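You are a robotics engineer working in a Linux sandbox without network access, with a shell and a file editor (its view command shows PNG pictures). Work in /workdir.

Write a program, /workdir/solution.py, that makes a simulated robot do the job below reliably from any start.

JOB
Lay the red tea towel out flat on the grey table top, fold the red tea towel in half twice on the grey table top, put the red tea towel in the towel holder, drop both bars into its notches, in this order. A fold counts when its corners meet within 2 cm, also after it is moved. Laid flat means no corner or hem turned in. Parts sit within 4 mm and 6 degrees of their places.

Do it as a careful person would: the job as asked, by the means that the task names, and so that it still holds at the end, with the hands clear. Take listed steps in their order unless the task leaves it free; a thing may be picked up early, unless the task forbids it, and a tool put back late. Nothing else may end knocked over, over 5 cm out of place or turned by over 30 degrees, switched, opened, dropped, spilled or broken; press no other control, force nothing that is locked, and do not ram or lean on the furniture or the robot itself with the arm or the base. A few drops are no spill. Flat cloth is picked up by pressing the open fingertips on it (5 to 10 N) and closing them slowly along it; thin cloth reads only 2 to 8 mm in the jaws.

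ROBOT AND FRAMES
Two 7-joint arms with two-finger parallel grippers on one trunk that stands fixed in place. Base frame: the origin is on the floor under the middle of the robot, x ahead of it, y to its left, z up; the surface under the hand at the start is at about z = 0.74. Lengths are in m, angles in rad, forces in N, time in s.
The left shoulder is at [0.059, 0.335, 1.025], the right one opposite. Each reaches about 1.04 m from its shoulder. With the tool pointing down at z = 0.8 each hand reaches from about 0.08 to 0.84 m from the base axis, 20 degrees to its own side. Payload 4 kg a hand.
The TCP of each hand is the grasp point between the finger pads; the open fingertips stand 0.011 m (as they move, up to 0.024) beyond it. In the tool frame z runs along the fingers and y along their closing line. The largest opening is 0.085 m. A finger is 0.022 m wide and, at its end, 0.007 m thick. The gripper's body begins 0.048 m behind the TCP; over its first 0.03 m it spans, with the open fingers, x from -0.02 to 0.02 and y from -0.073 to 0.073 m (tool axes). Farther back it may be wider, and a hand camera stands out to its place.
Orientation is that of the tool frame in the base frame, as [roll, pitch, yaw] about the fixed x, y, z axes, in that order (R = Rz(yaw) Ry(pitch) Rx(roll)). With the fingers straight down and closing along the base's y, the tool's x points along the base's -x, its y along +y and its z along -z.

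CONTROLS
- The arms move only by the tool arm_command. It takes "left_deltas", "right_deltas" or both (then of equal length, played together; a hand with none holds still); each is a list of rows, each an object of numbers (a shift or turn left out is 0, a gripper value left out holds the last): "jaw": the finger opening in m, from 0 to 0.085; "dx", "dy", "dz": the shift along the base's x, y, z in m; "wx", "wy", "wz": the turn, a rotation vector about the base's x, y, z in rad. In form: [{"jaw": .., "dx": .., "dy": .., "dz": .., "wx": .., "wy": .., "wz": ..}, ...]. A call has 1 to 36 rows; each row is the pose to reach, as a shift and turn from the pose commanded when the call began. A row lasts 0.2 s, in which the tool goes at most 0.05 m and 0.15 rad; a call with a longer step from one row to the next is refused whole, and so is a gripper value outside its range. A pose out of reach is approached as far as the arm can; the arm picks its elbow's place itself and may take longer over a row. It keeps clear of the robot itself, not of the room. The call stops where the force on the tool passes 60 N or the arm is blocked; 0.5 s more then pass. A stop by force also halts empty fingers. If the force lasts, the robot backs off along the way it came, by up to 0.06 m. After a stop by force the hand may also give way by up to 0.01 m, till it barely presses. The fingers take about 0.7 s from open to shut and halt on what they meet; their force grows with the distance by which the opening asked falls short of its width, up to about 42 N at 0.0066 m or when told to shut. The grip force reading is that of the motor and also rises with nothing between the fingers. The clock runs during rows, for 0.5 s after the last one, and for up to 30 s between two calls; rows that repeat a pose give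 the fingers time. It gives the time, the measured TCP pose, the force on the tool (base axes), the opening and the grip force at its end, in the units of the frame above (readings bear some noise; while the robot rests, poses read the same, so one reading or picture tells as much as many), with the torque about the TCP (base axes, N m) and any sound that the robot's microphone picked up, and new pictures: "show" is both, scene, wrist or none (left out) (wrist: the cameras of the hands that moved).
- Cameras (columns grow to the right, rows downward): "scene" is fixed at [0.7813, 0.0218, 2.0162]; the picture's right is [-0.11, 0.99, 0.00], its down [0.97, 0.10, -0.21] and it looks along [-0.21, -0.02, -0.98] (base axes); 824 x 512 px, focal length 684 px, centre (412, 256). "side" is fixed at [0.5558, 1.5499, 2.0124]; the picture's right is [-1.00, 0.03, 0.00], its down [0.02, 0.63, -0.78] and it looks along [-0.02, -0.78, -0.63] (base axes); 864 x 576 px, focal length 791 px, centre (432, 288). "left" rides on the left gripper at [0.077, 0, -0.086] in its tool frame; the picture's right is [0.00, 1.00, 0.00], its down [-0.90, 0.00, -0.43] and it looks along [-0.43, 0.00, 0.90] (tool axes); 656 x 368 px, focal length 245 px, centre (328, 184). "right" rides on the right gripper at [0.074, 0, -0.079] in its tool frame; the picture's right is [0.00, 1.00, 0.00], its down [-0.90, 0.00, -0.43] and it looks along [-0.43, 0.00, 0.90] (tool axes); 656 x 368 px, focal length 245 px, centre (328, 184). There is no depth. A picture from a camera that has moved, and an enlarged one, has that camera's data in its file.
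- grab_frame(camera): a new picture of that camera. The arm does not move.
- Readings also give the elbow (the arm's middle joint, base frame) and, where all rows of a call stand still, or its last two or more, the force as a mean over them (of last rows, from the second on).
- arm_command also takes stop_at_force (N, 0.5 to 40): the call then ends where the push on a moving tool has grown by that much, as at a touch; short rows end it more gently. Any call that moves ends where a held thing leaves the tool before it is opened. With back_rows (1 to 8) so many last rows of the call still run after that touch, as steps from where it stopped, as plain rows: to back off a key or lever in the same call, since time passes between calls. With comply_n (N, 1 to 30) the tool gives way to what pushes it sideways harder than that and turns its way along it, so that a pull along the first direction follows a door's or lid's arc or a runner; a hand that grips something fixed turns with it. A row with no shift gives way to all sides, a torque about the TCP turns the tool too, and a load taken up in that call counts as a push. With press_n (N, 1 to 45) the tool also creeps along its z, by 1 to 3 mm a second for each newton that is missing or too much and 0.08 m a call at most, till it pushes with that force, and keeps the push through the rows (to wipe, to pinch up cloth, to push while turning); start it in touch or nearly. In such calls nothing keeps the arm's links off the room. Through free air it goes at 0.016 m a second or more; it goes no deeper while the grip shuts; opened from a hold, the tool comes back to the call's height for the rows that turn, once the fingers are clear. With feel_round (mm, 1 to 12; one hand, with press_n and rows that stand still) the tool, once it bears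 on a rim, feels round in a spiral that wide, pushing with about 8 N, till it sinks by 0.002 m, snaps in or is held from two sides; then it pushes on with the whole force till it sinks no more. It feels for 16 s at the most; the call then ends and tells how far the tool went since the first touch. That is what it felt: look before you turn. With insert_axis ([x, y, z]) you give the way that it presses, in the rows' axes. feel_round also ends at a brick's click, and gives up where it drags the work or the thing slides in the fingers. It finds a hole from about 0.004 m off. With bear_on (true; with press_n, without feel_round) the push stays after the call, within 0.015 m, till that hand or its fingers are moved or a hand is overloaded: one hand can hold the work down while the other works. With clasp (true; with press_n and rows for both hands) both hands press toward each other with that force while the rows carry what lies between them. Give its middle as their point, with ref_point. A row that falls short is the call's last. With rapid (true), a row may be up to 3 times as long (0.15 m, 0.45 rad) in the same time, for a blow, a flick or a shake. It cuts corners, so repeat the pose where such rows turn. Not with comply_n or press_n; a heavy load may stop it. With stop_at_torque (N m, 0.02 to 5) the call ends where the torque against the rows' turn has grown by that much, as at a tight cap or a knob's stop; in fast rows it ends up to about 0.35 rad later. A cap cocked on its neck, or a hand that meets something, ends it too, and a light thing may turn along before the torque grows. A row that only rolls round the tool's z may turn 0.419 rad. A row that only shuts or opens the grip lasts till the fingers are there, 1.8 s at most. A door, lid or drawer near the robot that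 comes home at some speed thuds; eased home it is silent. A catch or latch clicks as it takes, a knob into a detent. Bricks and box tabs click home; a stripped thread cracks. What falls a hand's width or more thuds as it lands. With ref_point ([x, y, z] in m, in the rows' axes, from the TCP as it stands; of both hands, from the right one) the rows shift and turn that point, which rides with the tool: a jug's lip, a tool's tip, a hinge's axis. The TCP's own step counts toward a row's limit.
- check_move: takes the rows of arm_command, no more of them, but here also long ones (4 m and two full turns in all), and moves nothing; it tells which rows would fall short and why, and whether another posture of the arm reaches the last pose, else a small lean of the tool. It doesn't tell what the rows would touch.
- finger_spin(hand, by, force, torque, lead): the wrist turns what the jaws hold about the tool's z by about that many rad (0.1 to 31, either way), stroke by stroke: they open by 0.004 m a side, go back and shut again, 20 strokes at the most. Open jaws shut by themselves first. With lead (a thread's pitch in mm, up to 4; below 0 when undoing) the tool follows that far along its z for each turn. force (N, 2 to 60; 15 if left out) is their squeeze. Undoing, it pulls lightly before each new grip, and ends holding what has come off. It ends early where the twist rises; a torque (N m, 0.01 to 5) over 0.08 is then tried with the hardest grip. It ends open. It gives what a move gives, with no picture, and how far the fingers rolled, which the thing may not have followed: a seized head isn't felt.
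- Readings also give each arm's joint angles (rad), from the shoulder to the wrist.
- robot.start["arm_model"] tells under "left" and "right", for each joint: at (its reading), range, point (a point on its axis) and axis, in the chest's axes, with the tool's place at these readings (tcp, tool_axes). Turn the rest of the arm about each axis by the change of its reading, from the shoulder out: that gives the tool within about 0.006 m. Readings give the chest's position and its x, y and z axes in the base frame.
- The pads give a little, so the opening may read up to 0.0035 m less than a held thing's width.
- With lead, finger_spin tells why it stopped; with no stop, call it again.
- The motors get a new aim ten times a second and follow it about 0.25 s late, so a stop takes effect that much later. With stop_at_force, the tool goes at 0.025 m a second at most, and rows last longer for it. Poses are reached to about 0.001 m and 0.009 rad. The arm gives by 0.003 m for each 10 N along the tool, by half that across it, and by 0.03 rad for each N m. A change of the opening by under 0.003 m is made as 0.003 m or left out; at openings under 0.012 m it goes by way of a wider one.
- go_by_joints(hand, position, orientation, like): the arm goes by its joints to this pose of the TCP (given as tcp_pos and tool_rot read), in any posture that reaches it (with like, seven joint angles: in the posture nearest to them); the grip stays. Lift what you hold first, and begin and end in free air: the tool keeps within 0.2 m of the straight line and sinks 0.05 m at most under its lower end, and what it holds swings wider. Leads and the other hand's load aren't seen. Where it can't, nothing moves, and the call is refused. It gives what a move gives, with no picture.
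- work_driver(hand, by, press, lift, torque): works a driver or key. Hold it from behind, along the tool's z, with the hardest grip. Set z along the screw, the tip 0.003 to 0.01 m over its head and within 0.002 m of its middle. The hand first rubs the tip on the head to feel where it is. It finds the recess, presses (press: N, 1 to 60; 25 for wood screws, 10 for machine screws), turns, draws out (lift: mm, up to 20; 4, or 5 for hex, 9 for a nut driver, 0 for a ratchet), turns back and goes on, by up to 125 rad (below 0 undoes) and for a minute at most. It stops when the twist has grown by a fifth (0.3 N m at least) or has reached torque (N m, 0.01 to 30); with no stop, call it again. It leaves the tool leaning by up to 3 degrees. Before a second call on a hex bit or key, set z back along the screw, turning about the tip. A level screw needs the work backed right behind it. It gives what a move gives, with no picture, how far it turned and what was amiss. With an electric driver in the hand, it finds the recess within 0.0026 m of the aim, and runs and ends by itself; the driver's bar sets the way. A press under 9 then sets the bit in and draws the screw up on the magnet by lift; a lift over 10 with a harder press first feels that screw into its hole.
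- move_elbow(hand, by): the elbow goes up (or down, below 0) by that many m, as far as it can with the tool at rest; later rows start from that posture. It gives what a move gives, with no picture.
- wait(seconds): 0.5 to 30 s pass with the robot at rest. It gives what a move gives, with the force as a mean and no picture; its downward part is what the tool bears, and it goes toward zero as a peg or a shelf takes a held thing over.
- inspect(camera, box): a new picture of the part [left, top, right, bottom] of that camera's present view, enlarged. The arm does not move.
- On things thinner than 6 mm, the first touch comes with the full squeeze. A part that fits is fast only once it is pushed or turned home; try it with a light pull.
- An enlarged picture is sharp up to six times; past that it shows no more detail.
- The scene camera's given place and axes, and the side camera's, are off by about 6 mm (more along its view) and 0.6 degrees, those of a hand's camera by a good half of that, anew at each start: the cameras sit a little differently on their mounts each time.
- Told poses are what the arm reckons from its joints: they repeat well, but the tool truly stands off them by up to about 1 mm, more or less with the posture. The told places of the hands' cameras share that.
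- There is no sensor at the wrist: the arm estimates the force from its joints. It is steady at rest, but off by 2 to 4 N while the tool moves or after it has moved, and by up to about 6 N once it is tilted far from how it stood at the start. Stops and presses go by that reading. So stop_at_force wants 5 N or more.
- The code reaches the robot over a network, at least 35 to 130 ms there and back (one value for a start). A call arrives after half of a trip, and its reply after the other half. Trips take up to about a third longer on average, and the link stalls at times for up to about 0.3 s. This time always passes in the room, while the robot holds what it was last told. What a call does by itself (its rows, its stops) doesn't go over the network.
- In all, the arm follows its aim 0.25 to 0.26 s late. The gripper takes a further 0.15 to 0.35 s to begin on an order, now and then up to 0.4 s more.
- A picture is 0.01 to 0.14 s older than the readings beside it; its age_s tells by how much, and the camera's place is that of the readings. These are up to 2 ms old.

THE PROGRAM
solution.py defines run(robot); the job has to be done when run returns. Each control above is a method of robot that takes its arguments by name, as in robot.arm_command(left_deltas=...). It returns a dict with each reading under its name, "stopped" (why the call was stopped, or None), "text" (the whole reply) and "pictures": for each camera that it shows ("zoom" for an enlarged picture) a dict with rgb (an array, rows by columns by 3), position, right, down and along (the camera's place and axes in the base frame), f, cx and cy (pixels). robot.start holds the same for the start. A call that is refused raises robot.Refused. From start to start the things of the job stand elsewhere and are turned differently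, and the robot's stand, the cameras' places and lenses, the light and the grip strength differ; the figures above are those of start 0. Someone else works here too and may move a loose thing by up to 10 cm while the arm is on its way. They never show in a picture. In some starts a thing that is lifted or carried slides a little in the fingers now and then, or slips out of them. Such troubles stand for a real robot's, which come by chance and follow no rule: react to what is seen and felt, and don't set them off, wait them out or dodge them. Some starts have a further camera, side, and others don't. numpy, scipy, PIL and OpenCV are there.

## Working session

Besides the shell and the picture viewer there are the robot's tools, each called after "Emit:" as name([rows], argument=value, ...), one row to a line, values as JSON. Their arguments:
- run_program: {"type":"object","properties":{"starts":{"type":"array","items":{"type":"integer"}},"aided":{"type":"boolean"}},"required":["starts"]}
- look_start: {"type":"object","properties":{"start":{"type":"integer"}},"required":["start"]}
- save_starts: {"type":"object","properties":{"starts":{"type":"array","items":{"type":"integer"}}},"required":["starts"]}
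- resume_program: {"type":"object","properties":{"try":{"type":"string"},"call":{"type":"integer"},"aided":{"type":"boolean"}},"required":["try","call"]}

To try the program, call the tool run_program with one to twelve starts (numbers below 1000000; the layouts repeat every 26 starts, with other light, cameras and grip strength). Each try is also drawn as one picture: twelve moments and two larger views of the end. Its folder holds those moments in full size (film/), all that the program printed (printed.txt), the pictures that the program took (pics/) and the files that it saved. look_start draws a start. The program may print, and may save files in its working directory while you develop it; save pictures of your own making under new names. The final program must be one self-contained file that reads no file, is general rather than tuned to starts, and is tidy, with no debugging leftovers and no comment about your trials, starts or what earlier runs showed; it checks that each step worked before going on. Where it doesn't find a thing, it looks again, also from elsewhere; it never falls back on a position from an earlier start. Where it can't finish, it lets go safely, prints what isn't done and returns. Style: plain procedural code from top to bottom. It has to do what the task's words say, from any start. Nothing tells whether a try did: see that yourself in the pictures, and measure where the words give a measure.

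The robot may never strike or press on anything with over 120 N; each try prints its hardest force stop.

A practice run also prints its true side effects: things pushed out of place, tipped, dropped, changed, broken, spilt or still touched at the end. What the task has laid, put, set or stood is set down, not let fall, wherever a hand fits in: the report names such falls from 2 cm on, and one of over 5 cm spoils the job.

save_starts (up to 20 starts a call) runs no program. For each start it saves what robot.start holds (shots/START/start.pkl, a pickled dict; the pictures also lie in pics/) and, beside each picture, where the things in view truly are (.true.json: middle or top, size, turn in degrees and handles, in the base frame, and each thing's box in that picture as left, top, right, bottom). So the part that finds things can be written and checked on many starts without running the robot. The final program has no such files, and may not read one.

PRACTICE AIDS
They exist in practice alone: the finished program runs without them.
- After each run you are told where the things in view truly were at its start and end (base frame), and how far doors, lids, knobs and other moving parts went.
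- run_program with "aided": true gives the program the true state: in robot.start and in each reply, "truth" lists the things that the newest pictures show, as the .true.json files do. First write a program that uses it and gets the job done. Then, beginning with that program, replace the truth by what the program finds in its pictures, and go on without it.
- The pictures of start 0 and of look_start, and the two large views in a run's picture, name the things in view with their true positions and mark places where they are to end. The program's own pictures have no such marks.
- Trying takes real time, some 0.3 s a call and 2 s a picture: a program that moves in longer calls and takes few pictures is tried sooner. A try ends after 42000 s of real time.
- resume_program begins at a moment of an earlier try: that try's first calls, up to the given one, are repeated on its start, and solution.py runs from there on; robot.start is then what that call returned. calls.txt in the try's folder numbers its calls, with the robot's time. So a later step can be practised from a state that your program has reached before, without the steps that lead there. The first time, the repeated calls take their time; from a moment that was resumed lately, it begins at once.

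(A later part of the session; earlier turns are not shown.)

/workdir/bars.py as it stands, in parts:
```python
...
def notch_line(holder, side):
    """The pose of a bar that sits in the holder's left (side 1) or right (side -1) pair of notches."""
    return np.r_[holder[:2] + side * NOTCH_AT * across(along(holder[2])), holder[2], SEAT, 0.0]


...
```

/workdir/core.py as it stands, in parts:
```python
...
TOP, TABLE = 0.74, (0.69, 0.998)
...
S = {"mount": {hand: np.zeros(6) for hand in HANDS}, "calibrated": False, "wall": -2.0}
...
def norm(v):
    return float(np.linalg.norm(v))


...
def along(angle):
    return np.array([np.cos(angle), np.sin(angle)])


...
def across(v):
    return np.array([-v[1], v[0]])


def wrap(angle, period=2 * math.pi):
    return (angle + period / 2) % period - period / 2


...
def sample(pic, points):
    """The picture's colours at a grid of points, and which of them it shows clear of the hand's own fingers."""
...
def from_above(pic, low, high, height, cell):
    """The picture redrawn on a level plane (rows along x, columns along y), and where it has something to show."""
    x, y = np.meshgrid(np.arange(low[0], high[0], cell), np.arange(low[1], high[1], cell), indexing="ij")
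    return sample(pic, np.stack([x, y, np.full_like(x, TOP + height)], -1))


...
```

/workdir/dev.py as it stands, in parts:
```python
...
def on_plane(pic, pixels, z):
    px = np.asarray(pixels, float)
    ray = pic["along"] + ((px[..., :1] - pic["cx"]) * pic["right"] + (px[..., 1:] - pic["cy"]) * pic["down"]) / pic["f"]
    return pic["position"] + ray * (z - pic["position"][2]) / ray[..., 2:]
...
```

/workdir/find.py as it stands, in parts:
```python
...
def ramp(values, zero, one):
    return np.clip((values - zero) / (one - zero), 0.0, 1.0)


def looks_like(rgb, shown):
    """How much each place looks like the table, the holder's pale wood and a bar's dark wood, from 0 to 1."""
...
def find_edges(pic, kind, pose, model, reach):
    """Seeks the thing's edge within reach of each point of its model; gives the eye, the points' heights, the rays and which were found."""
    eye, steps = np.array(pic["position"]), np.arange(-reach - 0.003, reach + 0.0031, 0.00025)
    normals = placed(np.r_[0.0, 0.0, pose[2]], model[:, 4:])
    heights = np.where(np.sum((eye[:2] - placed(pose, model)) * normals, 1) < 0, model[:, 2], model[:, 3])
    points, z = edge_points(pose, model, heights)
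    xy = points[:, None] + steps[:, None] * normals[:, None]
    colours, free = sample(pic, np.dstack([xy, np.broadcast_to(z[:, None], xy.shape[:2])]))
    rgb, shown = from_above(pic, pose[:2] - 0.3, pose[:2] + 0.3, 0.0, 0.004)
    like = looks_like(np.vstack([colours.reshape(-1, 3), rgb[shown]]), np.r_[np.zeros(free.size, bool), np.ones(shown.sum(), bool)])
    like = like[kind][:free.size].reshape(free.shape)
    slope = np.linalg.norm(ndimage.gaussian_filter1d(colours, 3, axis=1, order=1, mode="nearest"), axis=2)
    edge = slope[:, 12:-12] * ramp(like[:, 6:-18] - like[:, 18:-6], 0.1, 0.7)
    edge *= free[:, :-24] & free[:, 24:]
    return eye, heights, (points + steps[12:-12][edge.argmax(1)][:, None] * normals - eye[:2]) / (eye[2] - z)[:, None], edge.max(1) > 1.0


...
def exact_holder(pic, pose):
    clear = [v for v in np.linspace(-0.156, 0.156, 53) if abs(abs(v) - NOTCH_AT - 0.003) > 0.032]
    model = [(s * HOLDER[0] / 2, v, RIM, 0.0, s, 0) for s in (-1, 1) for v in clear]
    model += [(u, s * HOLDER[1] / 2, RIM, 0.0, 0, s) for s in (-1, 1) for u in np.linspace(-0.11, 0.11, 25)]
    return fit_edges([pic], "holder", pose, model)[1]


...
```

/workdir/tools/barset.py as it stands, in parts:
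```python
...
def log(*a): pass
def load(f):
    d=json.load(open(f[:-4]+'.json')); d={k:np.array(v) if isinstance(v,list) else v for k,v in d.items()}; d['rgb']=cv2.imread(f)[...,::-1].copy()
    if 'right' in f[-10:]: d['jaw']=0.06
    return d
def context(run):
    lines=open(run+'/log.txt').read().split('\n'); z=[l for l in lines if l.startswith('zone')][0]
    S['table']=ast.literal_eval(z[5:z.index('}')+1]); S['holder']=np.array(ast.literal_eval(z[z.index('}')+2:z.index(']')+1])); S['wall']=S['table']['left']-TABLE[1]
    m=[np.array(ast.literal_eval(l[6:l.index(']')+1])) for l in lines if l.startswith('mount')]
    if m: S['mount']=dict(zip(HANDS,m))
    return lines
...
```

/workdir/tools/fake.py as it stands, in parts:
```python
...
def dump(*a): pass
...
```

```bash
cd /workdir; cat dev.py; echo ------; cat devroll.py; echo ------; cut -c1-200 devbars.py; echo -----; cat tools/build.py; echo ----; cat /tmp/t8.py; echo ----; cat tools/barfit.py
```

```text
import time, pickle, os, re
T0=time.time()
START=int(re.search(r'start(\d+)',os.getcwd()).group(1)) if 'start' in os.getcwd() else -1
def log(*a):
    with open('log.txt','a') as f: print(*[np.round(x,3).tolist() if isinstance(x,np.ndarray) else round(x,4) if isinstance(x,float) else x for x in a],file=f)
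def begin(robot):
    S['robot']=robot; note(robot.start); S['arms']=robot.start['arm_model']
    for h in HANDS: read_hand(h)
    S['cams']=dict(robot.start.get('pictures') or {}); log(P)
def cam(name):
    if name not in S['cams']:
        S['cams'][name]=note(S['robot'].grab_frame(camera=name))['pictures'][name]
    return S['cams'][name]
def thing(name,key=None):
    return [t for t in S['truth'] if t['name']==name and (key is None or key in t)]
def tc(): return np.array(thing('red tea towel')[0]['own_corners'])
def st(tag):
    n=S['now']; t=thing('red tea towel') if 'truth' in S else None
    log(f"[{tag}] t={n['time_s']} real={time.time()-T0:.0f}", *(f"{h[0]}:{np.round(tip_of(h),3).tolist()} y{math.degrees(S[h]['yaw']):.0f} w={n[h+'_width']} F={n[h+'_contact_force']}" for h in HANDS))
    if t and tag[0]!='_': log('      ',t[0]['own_corners'],t[0]['lies_open'],t[0]['top_z'], {k:v for k,v in t[0].items() if k not in ('name','centre','corners','top_z','own_corners','lies_open','box')} or '')
NS=[0]
def keep(tag,rgb):
    NS[0]+=1; cv2.imwrite(f'v{NS[0]:02d}_{tag}.jpg',np.clip(rgb,0,255).astype(np.uint8)[...,::-1],[cv2.IMWRITE_JPEG_QUALITY,90])
def zoom(name,c,r,tag=None):
    if name=='side' and 'side' not in S['cams']: name='scene'
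    pic=cam(name); u=project(pic,c); k=pic['f']*r/((np.array(c)-pic['position'])@pic['along']); h,w=pic['rgb'].shape[:2]
    b=[max(0,u[0]-k*w/h),max(0,u[1]-k),min(w,u[0]+k*w/h),min(h,u[1]+k)]
    try: p=note(S['robot'].inspect(camera=name,box=[int(x) for x in b]))['pictures']['zoom']
    except Exception as e: log('zoom failed',e); return None
    if tag: keep(tag,p['rgb'])
    return p
def snap(name,tag=None):
    p=note(S['robot'].grab_frame(camera=name))['pictures'][name]
    if tag: keep(tag,p['rgb'])
    return p
def draw(view,tips=(),marks=()):
    im=np.ascontiguousarray(np.clip(view['rgb'],0,255).astype(np.uint8)); im[~view['known']]//=3
    P=lambda p:tuple(int(round(x)) for x in ((np.asarray(p)[:2]-view['low'])/view['cell'])[::-1])
    for p,f in zip(view['outline'][::2],view['free'][::2]): cv2.circle(im,P(p),0,(0,255,0) if f else (255,0,255))
    for t in tips:
        for e in t['edges']: cv2.line(im,P(t['point']),P(t['point']+0.03*e),(0,0,255),1)
        cv2.putText(im,f"{math.degrees(t['angle']):.0f} b{t['blunt']*1000:.0f} w{t['weave']:.1f}",(min(P(t['point'])[0],im.shape[1]-140),P(t['point'])[1]),0,0.45,(0,255,255) if t['clean'] else (255,255,0),1)
    for m in marks: cv2.circle(im,P(m),4,(0,255,255),1)
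    return im
def show(tag,view,tips=(),marks=(),pics=None):
    if view is None: log('no view',tag); return
    if 'truth' in S and thing('red tea towel'): marks=list(marks)+list(tc())
    keep(tag,draw(view,tips,marks))
    if pics: pickle.dump((pics,S.get('truth')),open(f'v{NS[0]:02d}_{tag}.pkl','wb'))
def jaws(h,tag):
    if not P.get('jaws'): return
    p=note(S['robot'].inspect(camera=h,box=[228,150,428,262]))['pictures']['zoom']; keep(tag+h[0],p['rgb'])
P=dict(jaws=0,cap=520)
class Cap(BaseException): pass
def jw(h,tag): keep(tag,note(S['robot'].inspect(camera=h,box=[218,126,438,250]))['pictures']['zoom']['rgb'])
def set_table(tb):
    near=tb[0]-0.345; S['wall']=tb[1]-0.499
    S['table']=dict(right=tb[1]-0.134,near=near,far=tb[0]+0.345,left=tb[1]+0.499,middle=tb[1]+0.183,front=max(near+0.035,0.37))
def gaps():
    if 'truth' not in S or not thing('red tea towel'): return ''
    c=tc(); return np.round([norm(c[i]-c[j]) for i,j in ((0,1),(3,2),(0,3),(1,2),(0,2),(1,3))],3)
def truth_of(name):
    return [(t['centre'],t['yaw'],t.get('tilt')) for t in thing(name,'centre')] if 'truth' in S else ''
def dump(tag,pic):
    pickle.dump((pic,S.get('truth')),open(f'v{NS[0]:02d}_{tag}.pkl','wb'))
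def restore(robot,folder,jaws=None):
    import ast
    S['robot']=robot; note(robot.start); S['cams']={}; S['arms']=robot.start.get('arm_model') or pickle.load(open('/workdir/shots/13/start.pkl','rb'))['arm_model']
    for h in HANDS:
        read_hand(h); S[h]['jaw']=0.0 if width(h)<0.012 else None
    lines=open(f'/workdir/runs/{folder}/log.txt').read().split('\n')
    z=[l for l in lines if l.startswith('zone')][0]
    S['table']=ast.literal_eval(z[5:z.index('}')+1]); S['holder']=np.array(ast.literal_eval(z[z.index('}')+2:z.index(']')+1]))
    S['wall']=S['table']['left']-TABLE[1]
    m=[np.array(ast.literal_eval(l[6:l.index(']')+1])) for l in lines if l.startswith('mount')]
    if m: S['mount']=dict(zip(HANDS,m)); S['calibrated']=True
    with open('log.txt','a') as f:
        print(z,file=f)
        for l in lines:
            if l.startswith('mount'): print(l,file=f)
TR=[]
def trace(rows,options):
    if S['now']['time_s']>P['cap']: raise Cap()
    n=S['now']; TR.append((rows,{k:v for k,v in options.items()},{k:v for k,v in n.items() if k.endswith(('angles','elbow','tcp_pos','tool_rot')) or k=='time_s'}))
    pickle.dump(TR,open('joints.pkl','wb'))
def watch(hand,course):
    low,high=np.transpose(S['arms'][hand]['range']); room=np.minimum(course-low,high-course).min(0); w=wall_gap(hand,course)
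    if room.min()<0.05 or w<0.03: log('   watch',hand,'joint',int(room.argmin())+1,float(room.min()),'wall',float(w))
def on_plane(pic, pixels, z):
    px = np.asarray(pixels, float)
    ray = pic["along"] + ((px[..., :1] - pic["cx"]) * pic["right"] + (px[..., 1:] - pic["cy"]) * pic["down"]) / pic["f"]
    return pic["position"] + ray * (z - pic["position"][2]) / ray[..., 2:]
def sides(box,length,breadth,what):
    try: c=corners_of(box); w=box['way']
    except Retry: return
    log('SIDES',what,np.array([length,breadth]),'len l/r',np.array([(c[2]-c[0])@w,(c[3]-c[1])@w])-length,'br behind/ahead',np.array([(c[0]-c[1])@across(w),(c[2]-c[3])@across(w)])-breadth,gaps(),tc() if 'truth' in S and thing('red tea towel') else '')
BATCH=[1,2,3,5,8,11,13,18,4,6,15,17]
V=BATCH.index(START) if START in BATCH else 0
def kin():
    if P.get('fake') or 'truth' not in S or not thing('red tea towel'): return
    c=tc(); k=c[np.argsort(-c[:,2])[:2]] if S['left']['tip'][2]>0.8 else c[np.argsort(np.linalg.norm(c-S['left']['tip'],axis=1))[:4]]
    log('   in tool',((k-tip_of('left'))@tool_pose('left')[1]*1000).round().astype(int).tolist())
def sidelook(tag):
    c=tc().mean(0)
    for yaw,d,h,tilt in ((math.pi,0.07,0.035,1.1),):
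        pic=look({'left':[{'tip':at(c[:2]+[0,0.12],0.12),'jaw':0.085},{'tip':at(c[:2]+[-0.03,d],h+0.04),'yaw':yaw,'lean':(0,-tilt)}]})['left']
        z=enlarged('left',pic,c+np.array([[-.03,.02,-.02],[.08,-.06,.03],[-.03,-.06,.03],[.08,.02,-.02]])); keep(tag,z['rgb']); dump(tag,z)
def saved_view(folder):
    import glob
    pics,_=pickle.load(open(sorted(glob.glob(f'/workdir/runs/{folder}/v*_measure.pkl'))[-1],'rb')); return zone_view(pics,0.004)
def snaps(tag,hands=('left',)):
    if P.get('fake') or not P.get('jaws'): return
    for h in hands:
        p=snap(h,tag+h[0]); dump(tag+h[0],p)
def kpair():
    c=tc(); return c[np.argsort(np.linalg.norm(c-S['right']['tip'],axis=1))[:2]]
def krel(tag,guess):
    if P.get('fake') or 'truth' not in S or not thing('red tea towel'): return
    k=kpair(); log(tag,'K-guess',k[0]-guess,k[1]-guess,'lean',S['right']['lean'])
_run=run
def run(robot):
    try: _run(robot)
    except Cap: log('TROUBLE time cap'); st('end'); log('gaps',gaps())
------
exec(open('/workdir/devbars.py').read().split('\n')[0])
P['cap']=215
VAR=[(t,l,o) for o in (0,1) for l in (0.008,0.010) for t in (0.85,0.95,1.05)]
def tb(tag):
    grab('scene'); log(tag,[(t[0],t[2]) for t in truth_of('dark wooden bar') if t[0][0]>0.55])
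def spare_place(): return np.array([0.68,S['table']['right']+BAR/2+0.04])
def roll(bar,tilt,lift,style):
    line=notch_line(S['holder'],1)
    yaw,_,offset,pitch=plan_grip(bar,line,np.array(obstacles(S['holder'],[])))
    g=bar_grip(bar,yaw,offset,pitch,lift)
    move({"right": [{**bar_grip(bar, yaw, offset, pitch, 0.1), "jaw": 0.032}, bar_grip(bar, yaw, offset, pitch, 0.03),g,{'jaw':0.0},{},{},{}]},speed=0.15)
    w=width('right')
    if w<0.017: tilt,style=1.2,0
    spot, outward = np.r_[spare_place(), math.pi / 2, 0.0, 0.0], np.array([1.0, 0.0, 0.0])
    level = bar_grip(spot, 1.5 * math.pi, offset, pitch, 0.04)
    tilted = yaw_and_lean(turn([0.0, -tilt, 0.0]) @ tool_axes(level["yaw"], level["lean"]), level["yaw"])
    move({"right": ([lifted(bar, yaw, offset, pitch), {**level,'tip':level['tip']+0.05*UP}] if bar[0]<0.5 else [level])+[{**tilted, "tip": at(level["tip"], 0.034)}]}, speed=0.15)
    lower({"tip": at(level["tip"], 0.01)}); log('ROLL w',w,(tilt,lift,style),'pitch',pitch,'z',tip_of('right')[2]-TOP,S['now']['right_contact_force'])
    if w>0.017: tb('  down')
    tip=S['right']['tip']
    if style==0: move({'right':[{'jaw':w+0.008,'tip':tip+0.002*UP},{},{},{}]})
    else: move({'right':[{'jaw':w+0.004},{},{},{}]})
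    if w>0.017: tb('  open')
    move({"right": [{"tip": tip - 0.012 * outward+0.006*UP,'jaw':w+0.014},{"tip": tip - 0.04 * outward+0.02*UP}, {"tip": at(tip - 0.06 * outward, 0.12)}]}, speed=0.06)
    tb('  end')
    return spot
def stow_towel():
    S['mount']=dict(zip(HANDS,map(np.array,MOUNTS[START%26]))); move({'left':park('left',S['table']['middle']+0.1)})
    holder,_=see_holder(); bar=loose_bars(holder,[])[-1]; k=(START//26)*3+[4,7,17].index(START%26)
    for n in range(20):
        try:
            spot=roll(bar,*VAR[(k+5*(n//2))%12])
        except Retry as why: log('again',why); leave_bar()
        bar=see_bar(np.r_[spare_place(), math.pi / 2, 0.0, 0.0])
        if bar is None: raise Cap()
------
MOUNTS={0: [[-0.0013, -0.0006, -0.0011, 0.001, -0.0036, 0.0005], [0.0005, 0.0008, -0.015, -0.0033, 0.0023, 0.005]], 13: [[0.0011, 0.0011, 0.0004, 0.0015, 0.0036, 0.0033], [-0.0006, -0.0017, 0.0009, -0
SLIPS={5:[],13:[],9:[],11:[],7:[(0,0.45)],14:[(0,0.6)],0:[(0,0.75)],1:[(0,0.9)],4:[(1,0.4)],6:[(1,0.65)],17:[(1,0.85)],18:[(0,1.0),(2,0.55)]}
_move=move; CNT=[0]
def move(goals,speed=0.23,hold=0,**o):
    g=goals.get('right')
    if speed==0.12 and isinstance(g,list) and len(g)==3 and holds('right') and width('right')<0.017:
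        f=dict(SLIPS.get(START,[])).get(CNT[0]); CNT[0]+=1
        if f:
            mid={k:np.array(g[0][k])+(np.array(g[1][k])-np.array(g[0][k]))*f for k in g[0]}
            _move({'right':[g[0],mid,{'jaw':0.03},{},{},{},{}]},speed=0.12); log('FORCED',f); raise Retry('forced')
    return _move(goals,speed,hold,**o)
def stow_towel():
    S['mount']=dict(zip(HANDS,map(np.array,MOUNTS[START]))); move({'left':park('left',S['table']['middle'])})
P['cap']=230
-----
import sys
src=''.join(open(f'/workdir/{f}.py').read().rstrip('\n')+'\n\n\n' for f in ('core','find','cloth','fold','bars','main','dev',*sys.argv[1:]))
open('/workdir/solution.py','w').write(src.rstrip('\n')+'\n')
----
exec(open('/workdir/tools/barset.py').read())
for run in sorted(glob.glob('keep07[78]/*')):
    fs=sorted(glob.glob(run+'/v*_holder.pkl')+glob.glob(run+'/v*_bar.pkl'))
    if len(fs)<3: continue
    context(run); print(run)
    for f in fs:
        p,tr=pickle.load(open(f,'rb')); tb=[(np.array(t['centre']),t['yaw'],t.get('tilt')) for t in tr if t['name']=='dark wooden bar' and 'centre' in t]
        if 'holder' in f:
            h=exact_holder(p,np.r_[S['holder'][:3],0,0])
            if h is None: print('no holder',f); continue
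            out=[]
            for s in (-1,1):
                line=notch_line(np.r_[h[:3],0,0],s); low=line[:2]-.2
                lk=looks_like(*from_above(p,low,low+.4,line[3]+.018,.002))['bar']; v=ndimage.map_coordinates(lk,((placed(line,np.outer(np.linspace(-.13,.13,53),[1.,0]))-low)/.002).T,order=1).mean()
                there=any(norm(c[:2]-line[:2])<.01 for c,_,_ in tb)
                out.append(f'{int(there)}:{v:.2f}')
                if there:
                    for sl in (0,):
                        b=exact_bar([p],line); out.append('None' if b is None else str(((b-line)*1000).round(1)))
            print('  ',f[-14:-4],*out)
        else:
            c=on_plane(p,[p['rgb'].shape[1]/2,p['rgb'].shape[0]/2],.751); t=min(tb,key=lambda t:norm(t[0][:2]-c[:2]))
            g=np.r_[t[0][:2],math.radians(t[1]+90),t[0][2]-.751,0]
            print('  ',f[-11:-4],*['None' if (b:=exact_bar([p],g)) is None else ((b-g)*1000).round(1) for sl in (0,)])
----
exec(open('/workdir/tools/barset.py').read())
import os
CASES=[]
if os.path.exists('/tmp/barcases.pkl'): CASES=pickle.load(open('/tmp/barcases.pkl','rb'))
else:
  for run in sorted(glob.glob('/workdir/keep08*/*')):
    lines=context(run); bl=[l for l in lines if l.startswith('bar [')]; seen=[]
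    for f,l in zip(sorted(glob.glob(run+'/v*_bar.pkl'),key=lambda f:int(f.split('/v')[-1].split('_')[0])),bl):
        if '[([' not in l: continue
        rough=np.array(ast.literal_eval(l[4:l.index(']')+1])); tr=ast.literal_eval(l[l.index('[(['):])
        t=min(tr,key=lambda t:norm(np.array(t[0][:2])-rough[:2])+0.3*abs(t[0][2]-.751-rough[3]))
        key=(tuple(t[0]),len(tr) and tuple(map(lambda x:tuple(x[0]),tr)))
        if seen.count(key)>=2: continue
        seen.append(key); CASES.append((f[9:],pickle.load(open(f,'rb'))[0],rough,t))
  pickle.dump(CASES,open('/tmp/barcases.pkl','wb'))
def one(c):
    f,pics,rough,t=c; S['fit']=()
    b=exact_bar(pics,rough)
    if b is None: return f,t,None,S.get('fit')
    d=b[:2]-t[0][:2]
    return f,t,np.r_[d@along(b[2]),d@across(along(b[2])),b[3]+.751-t[0][2],b[4]],S.get('fit')
def report(v=True):
    from multiprocessing import Pool
    with Pool(2) as p: R=p.map(one,CASES)
    E=np.array([r[2] for r in R if r[2] is not None and not r[1][2]])
    print(len(R),'none',sum(r[2] is None for r in R),'mean',(E.mean(0)*1e3).round(1),'sd',(E.std(0)*1e3).round(1),'max',(np.abs(E).max(0)*1e3).round(1))
    for f,t,e,fit in R:
        if v and (e is None or np.abs(e[:3]).max()>.0035 or t[2] or abs(e[3])>.02): print(f[8:-8],t,None if e is None else (e*1e3).round(1),fit)
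if __name__=='__main__': report(len(sys.argv)>1)
```

```bash
cd /workdir; sed -n 295,480p cloth.py; sed -n 1,22p fold.py
```

```text
    move({holder: [{"tip": at([max(near - 0.07, 0.19), y], height)} for height in (0.6, 0.4)]}, speed=0.2); st("over")
    spot = np.array([near + 0.12, y + side * 0.03])
    reply = move({holder: [{"tip": at([near + 0.1, y + side * 0.03], 0.3)}, {"tip": at([near + 0.43, y + side * 0.15], 0.3)}, {}],
                  taker: [{}, {"yaw": side_yaw(holder), "jaw": 0.06}, over(taker, spot, side_yaw(holder), 0.307)]}, speed=0.2, show="wrist")
    check_hold(holder); st("strip")
    tip = free_end(reply["pictures"][taker], S[holder]["tip"][:2])
    if tip is None:
        tip = free_end(look({taker: {**over(taker, spot + [0.08, 0.0], side_yaw(taker), 0.307), "jaw": 0.085}})[taker], S[holder]["tip"][:2])
    if tip is None:
        raise Retry("the towel's free end is not seen")
    take_tip(taker, tip)


def stretch(height, slack, most):
    """Raises both hands with the cloth between them and pulls it taut; gives the span."""
    hang = pair(S["table"]["near"] + 0.08, height, slack, lean=(0.0, 0.0), yaw=math.pi)
    move(hang)
    return pull_taut(most) - 0.007


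def lay_diagonal():
    """Lays the towel down doubled along the line between the hands. Gives the span, and the hand at which the upper layer's long hem ends."""
    table = S["table"]
    span = stretch(0.33, 0.4, 0.6)
    log("diagonal span", span); st("taut")
    end = max(table["near"] + 0.33, 0.62)
    draw_in(span, 0.29, end, 0.045, table["middle"] + 0.015)
    pics = [grab(hand) for hand in HANDS]
    view = zone_view(pics)
    spots = [np.array([end - x, table["middle"] + 0.015 + y]) for x in (0.06, 0.1) for y in (-0.1, -0.05, 0.0, 0.05, 0.1)]
    twist = sum(weave_match(view, spot, [0.0, 1.0]) for spot in spots) if view else 0j
    show("twist", view, marks=spots, pics=pics); log("twist", twist)
    return span, "left" if twist.imag < 0 else "right"


def hand_over(hand):
    """Sets one hand's end of the towel down and lifts that hand."""
    move({hand: {"tip": at(S[hand]["tip"][:2] - [0.0, SIDE[hand] * 0.025], 0.014)}}, speed=0.1)
    let_go([hand])


def take_peak(hand):
    """Takes the corner of the upper layer that lies on this hand's side; False if no flat corner is there."""
    held = S[OTHER[hand]]["tip"][:2]
    spot = held + [-0.26, SIDE[hand] * 0.39]
    yaw = side_yaw(OTHER[hand])
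    pic = look({hand: {**over(hand, spot, yaw, 0.357), "jaw": 0.07}})[hand]
    view = zone_view([pic])
    tips = find_tips(view) if view else []
    show("peak", view, tips, pics=[pic])
    tips = [t for t in tips if norm(t["point"] - spot) < 0.1 and t["angle"] < 2.0 and t["weave"] > 0.3]
    if tips:
        take_tip(hand, max(tips, key=lambda t: norm(t["point"] - held)))
    return bool(tips)


def open_out(view, tried):
    """Finds a diagonal by letting the towel hang, goes on from there to a long hem, and lays the towel down from that."""
    def merit(choice):
        hand, tip = choice
        return (0.5 * tip["clean"] + tip["plain"] - tip["bulk"] + 4 * norm(tip["point"] - view["middle"]) + 1.5 * tip["point"][0]
                - 0.7 * tip_yaw(hand, tip)[1] - norm(tip["point"] - SHOULDER[hand][:2]) - sum(norm(tip["point"] - p) < 0.04 for p in tried))

    tips = find_tips(view) or [tip_at(view, np.argmax(view["outline"] @ along(a))) for a in range(6)]
    holder, tip = max(((h, t) for h in HANDS for t in tips), key=merit)
    tried.append(tip["point"])
    move({OTHER[holder]: park(OTHER[holder], tip["point"][1])})
    take_tip(holder, tip)
    for _ in range(4):
        take_lowest(holder)
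        span, keeper = lay_diagonal()
        diagonal = span > math.hypot(LONG, SHORT) - (0.05 if keeper == holder else 0.1)
        holder = keeper if diagonal else OTHER[holder]
        hand_over(OTHER[holder])
        if diagonal and take_peak(OTHER[holder]):
            span = stretch(0.39, 0.38, LONG)
            log("hem span", span); st("taut")
            draw_in(span, SHORT, S["table"]["front"] + SHORT - 0.015, 0.014)
            break
    let_go()


def hem_corners(view, side):
    """The corners of the near (side -1) or far (side 1) long hem, by hand; None if no such hem lies about along y."""
    ends = {h: corner_toward(view, np.array([side, SIDE[h]])) for h in HANDS}
    if all(ends.values()):
        left, right = (ends[h]["point"] for h in HANDS)
        straight = all(off_outline(view, p) < 0.045 for p in np.linspace(left, right, 12))
        if straight and unit(left - right)[1] > 0.75 and LONG - 0.06 < norm(left - right) < LONG + 0.025:
            return ends
    return None


def lay_from_hem(ends, deeper):
    """Takes the near hem by its corners, lets the towel hang from it, and draws it in over the table's edge."""
    way = unit(ends["left"]["point"] - ends["right"]["point"])
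    yaws = {h: side_yaw(h) + heading(way) - math.pi / 2 for h in HANDS}
    ends = close_look({h: (ends[h], yaws[h]) for h in HANDS}, corner_again)
    pinch({h: (ends[h]["point"] - SIDE[h] * 0.014 * way, -across(way), 0.033 + deeper, yaws[h]) for h in HANDS})
    if not lifts(HANDS):
        return False
    span = norm(S["left"]["tip"] - S["right"]["tip"])
    move({h: {**goal, "yaw": side_yaw(h)} for h, goal in pair(S["table"]["near"] + 0.08, SHORT + 0.04, span - 0.004, lean=(0.0, 0.0)).items()})
    check_hold(*HANDS)
    draw_in(span - 0.002, SHORT, S["table"]["front"] + SHORT - 0.02, 0.008)
    move({h: [{"jaw": 0.04, "tip": S[h]["tip"] + [0.018, 0.0, 0.0]}, {}, {}, {}, {"tip": S[h]["tip"] + [0.055, 0.0, 0.0]}] for h in HANDS}, speed=0.08)
    let_go()
    return True


def fingertip(hand, xy, height):
    """The goal at which the nearly shut fingers end so high over the table."""
    lean = reach_lean(hand, at(xy, 0.0))
    if lean is None:
        raise Retry("the towel is out of reach")
    return {"tip": at(xy, height + 0.011 * math.sin(norm(lean))), "yaw": math.pi, "lean": lean, "jaw": 0.006}


def smooth(hand, strokes, middle):
    """Holds the towel's middle down with the other hand and strokes outward over its edge, to open what is turned in."""
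    holder, spot = OTHER[hand], middle - [0.0, SIDE[hand] * 0.03]
    move({holder: [fingertip(holder, spot, 0.15), fingertip(holder, spot, 0.15), fingertip(holder, spot, 0.02), fingertip(holder, spot, 0.006)],
          hand: [fingertip(hand, strokes[0][0] + [0.0, SIDE[hand] * 0.06], 0.15), fingertip(hand, strokes[0][0], 0.06)]}, speed=0.2)
    play({holder: [S[holder]] * 5}, press_n=8, bear_on=True); st("pinned")
    for start, end in strokes:
        move({hand: [fingertip(hand, xy, height) for xy, height in ((start, 0.05), (start, 0.012), (start, GLIDE), (end, GLIDE), (end, 0.05))]}, speed=0.12); st("stroked")
    move({h: {"tip": at(S[h]["tip"], 0.15)} for h in HANDS})


def strokes_for(view, hems, whole):
    """The strokes (start, end) for each hand: over the turned-in corners of these hems, or over both whole short hems."""
    strokes = {}
    for hand in HANDS:
        corners = [hem[hand] for hem in hems if hem]
        strokes[hand] = [(c["point"] + 0.075 * c["inward"], c["point"] - 0.015 * c["inward"]) for c in corners if not c["clean"]]
        if whole and len(corners) == 2:
            far, near = (c["point"] for c in corners)
            outward = SIDE[hand] * across(unit(far - near))
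            strokes[hand] += [(p - 0.065 * outward, p + 0.05 * outward) for p in (far + (near - far) * k for k in (0.05, 0.24, 0.5, 0.76, 0.95))]
    return {hand: lines for hand, lines in strokes.items() if lines}


def is_flat(box, blunt):
    hems = [hem_corners(box["view"], side) for side in (1, -1)]
    log("blunt", [[round(c["blunt"], 4) for c in hem.values()] for hem in hems if hem])
    return (box["length"] > LONG - 0.016 and box["breadth"] > SHORT + 0.003 and max(box["short"], box["spill"]) < 0.0115
            and all(hem and all(corner["blunt"] < blunt for corner in hem.values()) for hem in hems))


def lay_flat():
    """Works on the towel until it lies flat with its long hems along y; gives the rectangle that fits it."""
    lays, misses, tried, settled, smoothed = 0, 0, [], False, False
    while time_left():
        try:
            view = survey()
            spread, near = view["area"] / (LONG * SHORT), hem_corners(view, -1)
            log("spread", spread)
            if spread > 0.8 and not S["calibrated"]:
                calibrate(view)
            elif not near or spread < (0.8 if lays else 0.62) or misses == 3 or lays == 6:
                lays, misses, settled, smoothed = 0, 0, False, False
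                open_out(view, tried)
            elif settled and spread > 0.97 and is_flat(box := measure(view, 0.002), 0.015 if smoothed else BLUNT):
                return box
            else:
                box, far = outline_box(view, [0.0, 1.0]), hem_corners(view, 1)
                hems = [far, near] if lays and box["breadth"] > SHORT else [near]
                strokes = {} if smoothed else strokes_for(view, hems, lays > 2 or box["length"] < LONG - 0.022)
                log("hems", [[round(c["blunt"], 4) for c in hem.values()] for hem in hems if hem], "strokes", {h: len(v) for h, v in strokes.items()})
                for hand, lines in strokes.items():
                    smooth(hand, lines, view["middle"])
                smoothed = bool(strokes)
                if not strokes:
                    settled = lays > 2 or (lays > 0 and spread > 0.98)
                    lays, misses = (lays + 1, 0) if lay_from_hem(near, 0.004 * misses) else (lays, misses + 1)
        except Retry as why:
            log("again:", why)
            misses = min(misses + 1, 3)
            recover()
    raise Trouble("the towel does not lie flat")
# ---------------------------------------------------------------- folding

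def pinch_ridge(spots, closing, gap, base=0.0):
    """Presses both fingertips of each hand on the cloth and shuts them evenly, so that a ridge rises at its spot."""
    goals = {}
    for hand, xy in spots.items():
        yaw = pick_yaw(hand, at(xy, 0.0), closing, near=side_yaw(hand))
        lean = level_lean(hand, xy, yaw)
        if lean is None:
            raise Retry("the towel is out of reach")
        low = 0.008 - finger_short(gap) + 0.011 * math.sin(norm(lean))
        goals[hand] = [{"tip": at(xy, base + height), "yaw": yaw, "lean": lean, "jaw": gap} for height in (0.06, 0.02, low)]
    move(goals, speed=0.18)
    play({h: [{**S[h], "jaw": gap * k} for k in [1.0] * 6 + list(np.linspace(1, 0, 8)[1:]) + [0.0]] for h in spots}, press_n=8)
    st("shut")


def strip_y():
    """Where along y the doubled towel is laid: as near the robot's middle as the table, the holder and the bars allow."""
    return np.clip(-0.1, S["table"]["right"] + LONG / 2 + 0.03, S["table"]["left"] - LONG / 2 - 0.04)
```

```bash
cd /workdir; ls /tmp/t8.py /tmp/t12.py /tmp/barcases.pkl; cat /tmp/t12.py; cat tools/barset.py; sed -n '/def find_edges/,/^def fit_edges/p' tools/find_079.py; nproc
```

```text
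/tmp/barcases.pkl
/tmp/t12.py
/tmp/t8.py
exec(open('/workdir/tools/barfit.py').read().replace("if __name__=='__main__'","if 0"))
src=open('/workdir/find.py').read(); i=src.index('    slope = np.abs(ndimage.gaussian_filter1d(colours'); j=src.index('    edge *= free')
g='ndimage.gaussian_filter1d'
V={'log':f'''    slope = np.linalg.norm({g}(np.log(colours + 6.0), 3, axis=1, order=1, mode="nearest"), axis=2)
    edge = np.sqrt(slope / 0.02)[:, 12:-12] * ramp(like[:, :-24] - like[:, 24:], 0.1, 0.4)
''',
'log2':f'''    slope = np.linalg.norm({g}(np.log(colours + 6.0), 3, axis=1, order=1, mode="nearest"), axis=2)
    edge = np.sqrt(slope / 0.02)[:, 12:-12] * ramp(like[:, 6:-18] - like[:, 18:-6], 0.1, 0.7)
''',
'like':f'''    edge = -{g}(like, 4, axis=1, order=1, mode="nearest")[:, 12:-12] * 10
''',
'lin':f'''    slope = np.linalg.norm({g}(colours, 3, axis=1, order=1, mode="nearest"), axis=2)
    edge = (slope / 3)[:, 12:-12] * ramp(like[:, 6:-18] - like[:, 18:-6], 0.1, 0.7)
''',
'lin2':f'''    slope = np.linalg.norm({g}(colours, 3, axis=1, order=1, mode="nearest"), axis=2)
    edge = np.sqrt(slope / 3)[:, 12:-12] * (like[:, 4:-20] - like[:, 20:-4])
'''}
for k,v in [(k,V[k]) for k in sys.argv[1:]]:
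    exec(src[:i]+v+src[j:]); print(k,end=' '); report(True)
import json,glob,ast,re,pickle,sys
for f in ('core','find','cloth','fold','bars','main','dev'): exec(open(f'/workdir/{f}.py').read())
def log(*a): pass
def load(f):
    d=json.load(open(f[:-4]+'.json')); d={k:np.array(v) if isinstance(v,list) else v for k,v in d.items()}; d['rgb']=cv2.imread(f)[...,::-1].copy()
    if 'right' in f[-10:]: d['jaw']=0.06
    return d
def context(run):
    lines=open(run+'/log.txt').read().split('\n'); z=[l for l in lines if l.startswith('zone')][0]
    S['table']=ast.literal_eval(z[5:z.index('}')+1]); S['holder']=np.array(ast.literal_eval(z[z.index('}')+2:z.index(']')+1])); S['wall']=S['table']['left']-TABLE[1]
    m=[np.array(ast.literal_eval(l[6:l.index(']')+1])) for l in lines if l.startswith('mount')]
    if m: S['mount']=dict(zip(HANDS,m))
    return lines
def pic(f):
    p=load(f); h='right' if 'right' in f[-10:] else 'left' if 'left' in f[-10:] else None
    return {**remounted(p,S['mount'][h]),'jaw':0.06} if h else p
def find_edges(pic, kind, pose, model, reach):
    """Seeks the thing's edge within reach of each point of its model; gives the eye, the points' heights, the rays and which were found."""
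    eye, steps = np.array(pic["position"]), np.arange(-reach - 0.003, reach + 0.0031, 0.00025)
    normals = placed(np.r_[0.0, 0.0, pose[2]], model[:, 4:])
    heights = np.where(np.sum((eye[:2] - placed(pose, model)) * normals, 1) < 0, model[:, 2], model[:, 3])
    points, z = edge_points(pose, model, heights)
    xy = points[:, None] + steps[:, None] * normals[:, None]
    colours, free = sample(pic, np.dstack([xy, np.broadcast_to(z[:, None], xy.shape[:2])]))
    rgb, shown = from_above(pic, pose[:2] - 0.3, pose[:2] + 0.3, 0.0, 0.004)
    like = looks_like(np.vstack([colours.reshape(-1, 3), rgb[shown]]), np.r_[np.zeros(free.size, bool), np.ones(shown.sum(), bool)])
    like = like[kind][:free.size].reshape(free.shape)
    slope = np.abs(ndimage.gaussian_filter1d(colours[..., 0] - colours[..., 2], 3, axis=1, order=1, mode="nearest"))
    edge = (slope / (np.median(slope.max(1)) + 1e-6))[:, 12:-12] * ramp(like[:, :-24] - like[:, 24:], 0.1, 0.4)
    edge *= free[:, :-24] & free[:, 24:]
    return eye, heights, (points + steps[12:-12][edge.argmax(1)][:, None] * normals - eye[:2]) / (eye[2] - z)[:, None], edge.max(1) > 0.35


def fit_edges(pics, kind, pose, model):
2
```

```bash
cd /workdir; cp /tmp/t8.py tools/t8.py; time python3 tools/t8.py 2>&1 | tail -60
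```

```text
   v40_holder 0:0.13 0:0.12
   v41_holder 1:1.00 [ 0.4 -0.5 -4.5 -0.5  0. ] 0:0.11
   v42_bar [-0.9 -0.6 -2.1 -0.8  0. ]
   v43_holder 1:1.00 None 0:0.13
keep077/077_start16
   v34_holder 0:0.04 0:0.06
   v38_holder 0:0.11 0:0.11
   v39_bar [-0.6 -0.2  4.5 -0.7  0. ]
   v40_holder 0:0.12 0:0.12
   v41_holder 1:1.00 [-1.5  4.5 -3.  26.7 -0. ] 0:0.11
   v42_bar [-1.2 -1.   4.  -0.5  0. ]
   v43_holder 1:1.00 [ 0.5  3.  -4.7 -2.9 -0. ] 0:0.12
   v44_holder 1:1.00 [ 0.4  3.5 -4.7  0.1 -0. ] 1:1.00 [-0.8  2.5 -3.4 -0.2 -0. ]
keep077/077_start18
   v22_holder 0:0.06 0:0.04
   v26_holder 0:0.15 0:0.12
   v27_bar [-1.  -4.4 10.7 -7.5 -0. ]
   v28_holder 0:0.17 0:0.13
   v29_holder 1:1.00 [-5.6  6.7  3.3 17.7 -0. ] 0:0.12
   v30_bar [ 0.3 -0.1 14.   0.1  0. ]
   v31_holder 1:1.00 None 0:0.12
   v32_holder 1:1.00 [-1.4  4.   4.4  0.9  0. ] 1:1.00 [-2.4  3.7  4.8  1.3  0. ]
keep077/077_start7
   v22_holder 0:0.05 0:0.04
   v26_holder 0:0.08 0:0.09
   v27_bar [ 0.5  0.   3.7 -1.3  0. ]
   v28_holder 0:0.10 0:0.11
   v29_holder 1:1.00 [ 0.6  3.5  3.4 -1.  -0. ] 0:0.10
   v30_holder 1:1.00 [ 0.3  3.4  4.1 -0.7 -0. ] 0:0.08
   v31_holder 1:0.99 [ 0.5  3.1  2.8 -0.8 -0. ] 0:0.12
   v32_holder 1:1.00 [ 0.4  3.5  7.7 -0.7 -0. ] 0:0.10
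   v33_holder 1:1.00 [ 0.7  3.7  3.9 -0.7 -0. ] 0:0.11
   v34_holder 1:0.99 [ 0.7  3.5  3.2 -0.3 -0. ] 0:0.12
keep078/078_start17
   v29_holder 0:0.05 0:0.07
   v33_holder 0:0.11 0:0.14
   v34_bar [-1.5  0.4 -1.9 -0.6 -0. ]
   v35_holder 0:0.12 0:0.13
   v36_holder 1:1.00 [-1.2  3.2  1.8 -0.  -0. ] 0:0.14
   v37_bar [-1.2 -0.2  3.9 -0.8  0. ]
   v38_holder 1:1.00 None 0:0.16
   v39_holder 1:1.00 [-1.2  3.3 -1.1  0.1 -0. ] 1:0.92 [-1.   2.4 -4.4 -0.1 -0. ]
keep078/078_start5
   v23_holder 0:0.05 0:0.07
   v27_holder 0:0.11 0:0.11
   v28_bar [-3.2  0.4  9.1  0.5  0. ]
   v29_holder 0:0.11 0:0.34
   v30_bar [-2.8 -0.5  2.1  0.5  0. ]
   v31_holder 0:0.14 0:0.35
   v32_bar [-2.5 -0.4  1.9  0.1  0. ]
   v33_holder 0:0.11 0:0.32
   v34_bar [-2.9 -0.3  5.7  0.3  0. ]
   v35_holder 0:0.11 0:0.33
   v36_bar [-2.8 -0.4  8.7  0.7  0. ]
   v37_holder 0:0.13 0:0.36
   v38_bar [-2.7 -0.2  8.5  0.2  0. ]
   v39_holder 0:0.10 0:0.34
   v40_bar [-3.   0.  10.3  0.4  0. ]
   v41_holder 0:0.14 0:0.33
   v42_bar [-2.4 -0.1 -2.2  0.5  0. ]
real	0m5.971s
user	0m5.663s
sys	0m0.311s
```

```bash
cd /workdir; cat > /tmp/t13.py <<'E'
exec(open('/workdir/tools/barset.py').read())
ims=[]
for run,f in (('keep077/077_start7','v29_holder'),('keep077/077_start18','v29_holder'),('keep077/077_start16','v41_holder'),('keep077/077_start18','v27_bar')):
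    context(run); p,tr=pickle.load(open(f'{run}/{f}.pkl','rb'))
    if 'holder' in f:
        h=exact_holder(p,np.r_[S['holder'][:3],0,0]); line=notch_line(np.r_[h[:3],0,0],-1)
    else:
        c=on_plane(p,[p['rgb'].shape[1]/2,p['rgb'].shape[0]/2],.751); tb=[(np.array(t['centre']),t['yaw']) for t in tr if t['name']=='dark wooden bar' and 'centre' in t]; t=min(tb,key=lambda t:norm(t[0][:2]-c[:2])); line=np.r_[t[0][:2],math.radians(t[1]+90),0,0]
    u,v=np.meshgrid(np.arange(-.16,.16,.0004),np.arange(-.03,.03,.0004))
    xy=line[:2]+u[...,None]*along(line[2])+v[...,None]*across(along(line[2]))
    col,free=sample(p,np.dstack([xy,np.full_like(u,TOP+line[3]+.02)]))
    rgb, shown = from_above(p, line[:2] - 0.3, line[:2] + 0.3, 0.0, 0.004)
    like = looks_like(np.vstack([col.reshape(-1, 3), rgb[shown]]), np.r_[np.zeros(free.size, bool), np.ones(shown.sum(), bool)])['bar'][:free.size].reshape(free.shape)
    ims.append(np.hstack([col,np.dstack([like*255]*3)]))
cv2.imwrite('/tmp/a.png',np.vstack(ims)[...,::-1])
E
python3 /tmp/t13.py
```

```text
[ WARN:0@0.436] global loadsave.cpp:1063 imwrite_ Unsupported depth image for selected encoder is fallbacked to CV_8U.
```

View /tmp/a.png

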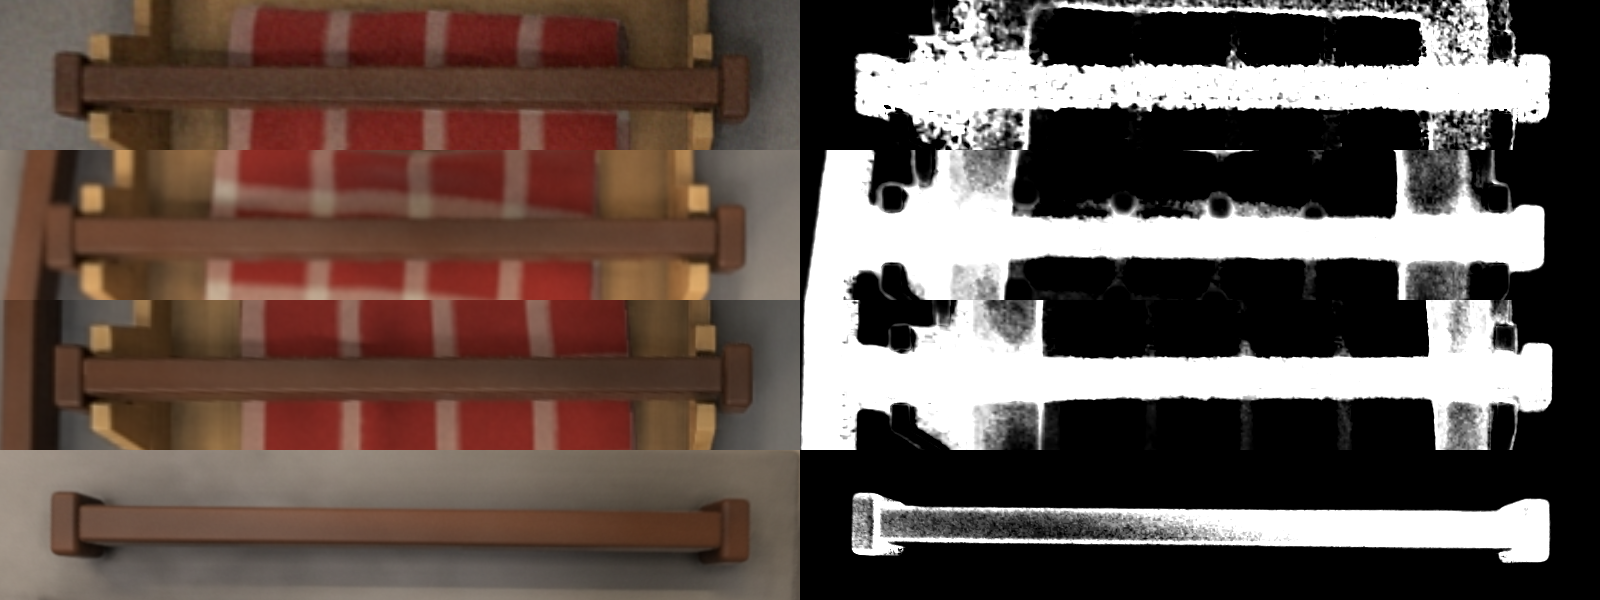

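```bash
cd /workdir; cat > tools/holdfit.py <<'E'
exec(open('/workdir/tools/barset.py').read())
import os
if os.path.exists('/tmp/holdcases.pkl'): HC=pickle.load(open('/tmp/holdcases.pkl','rb'))
else:
    HC=[]
    for run in sorted(glob.glob('/workdir/keep0[78]*/*')):
        if not os.path.exists(run+'/log.txt') or not any(l.startswith('zone') for l in open(run+'/log.txt')): continue
        fs=sorted(glob.glob(run+'/v*_holder.pkl'),key=lambda f:int(f.split('/v')[-1].split('_')[0]))
        for f in fs[:2]+fs[2:][-1:]:
            p,tr=pickle.load(open(f,'rb')); t=[t for t in tr or [] if t['name']=='towel holder' and 'centre' in t]
            if t: HC.append((f[9:],p,t[0]['centre'],t[0]['yaw']))
    pickle.dump(HC,open('/tmp/holdcases.pkl','wb'))
def hone(c):
    f,p,xy,yaw=c; g=np.r_[xy[:2],wrap(math.radians(yaw),math.pi/2),0,0]; S['fit']=()
    h=exact_holder(p,g+[.003,-.003,.01,0,0])
    return f,None if h is None else h-g,S['fit']
def hreport(v=False):
    from multiprocessing import Pool
    with Pool(2) as p: R=p.map(hone,HC)
    E=np.array([r[1] for r in R if r[1] is not None])
    print(len(R),'none',len(R)-len(E),'mean',(E.mean(0)*1e3).round(1),'sd',(E.std(0)*1e3).round(1),'max',(np.abs(E).max(0)*1e3).round(1),'share',np.mean([r[2][-1] for r in R if r[2]]))
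    for f,e,fit in R:
        if v and (e is None or np.abs(e[:2]).max()>.0025): print(f,None if e is None else (e*1e3).round(1),fit)
if __name__=='__main__': hreport(len(sys.argv)>1)
E
python3 tools/holdfit.py
cat > /tmp/t14.py <<'E'
exec(open('/workdir/tools/holdfit.py').read().replace("if __name__=='__main__'","if 0"))
s=open('/workdir/tools/find_079.py').read(); exec(s[s.index('def find_edges'):s.index('def fit_edges')]); hreport(True)
E
python3 /tmp/t14.py
```

```text
96 none 0 mean [-0.1 -1.3  0.5 -7.5  0.1] sd [1.2 1.9 2.9 5.7 0.2] max [ 2.9  5.9  6.8 16.5  0.5] share 0.9783333333333332
96 none 0 mean [-0.4  0.1  0.4 -3.1  0. ] sd [0.8 0.8 2.8 0.8 0. ] max [2.1 1.6 5.8 4.3 0.1] share 0.9963541666666668
```

```bash
cd /workdir; cat > /tmp/t15.py <<'E'
exec(open('/workdir/tools/holdfit.py').read().replace("if __name__=='__main__'","if 0"))
src=open('/workdir/find.py').read(); i=src.index('    slope = np.linalg.norm(ndimage.gaussian_filter1d(colours'); j=src.index('    edge *= free')
g='ndimage.gaussian_filter1d'
V={'rb':f'''    slope = np.abs({g}(colours[...,0]-colours[...,2], 3, axis=1, order=1, mode="nearest"))
    edge = slope[:, 12:-12] * ramp(like[:, 6:-18] - like[:, 18:-6], 0.1, 0.7)
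''',
'rb2':f'''    slope = np.abs({g}(colours[...,0]-colours[...,2], 3, axis=1, order=1, mode="nearest"))
    edge = 2*slope[:, 12:-12] * ramp(like[:, 6:-18] - like[:, 18:-6], 0.1, 0.7)
''',
'rb3':f'''    slope = np.abs({g}(colours[...,0]-colours[...,2], 3, axis=1, order=1, mode="nearest"))
    edge = 2*slope[:, 12:-12] * ramp(like[:, :-24] - like[:, 24:], 0.1, 0.4)
''',
'rb4':f'''    slope = np.abs({g}(colours[...,0]-colours[...,2], 3, axis=1, order=1, mode="nearest"))
    edge = 2*slope[:, 12:-12] * ramp(like[:, 6:-18] - like[:, 18:-6], 0.1, 0.4)
'''}
for k,v in V.items():
    exec(src[:i]+v+src[j:]); print(k,end=' '); hreport(False)
E
python3 /tmp/t15.py
```

```text
rb 96 none 0 mean [-0.5 -0.2  0.2 -3.4 -0. ] sd [0.8 0.9 2.9 0.8 0. ] max [2.2 1.6 6.  5.  0.1] share 0.9959375000000001
rb2 96 none 0 mean [-0.5 -0.2  0.2 -3.4 -0. ] sd [0.8 0.9 2.9 0.8 0. ] max [2.2 1.6 6.  5.  0.1] share 0.9961458333333333
rb3 96 none 0 mean [-0.4  0.1  0.4 -3.1  0. ] sd [0.8 0.8 2.8 0.8 0. ] max [2.1 1.6 5.8 4.3 0.1] share 0.9965625
rb4 96 none 0 mean [-0.5  0.1  0.4 -3.1  0. ] sd [0.8 0.8 2.8 0.8 0. ] max [2.1 1.6 5.8 4.3 0.1] share 0.9965625
```

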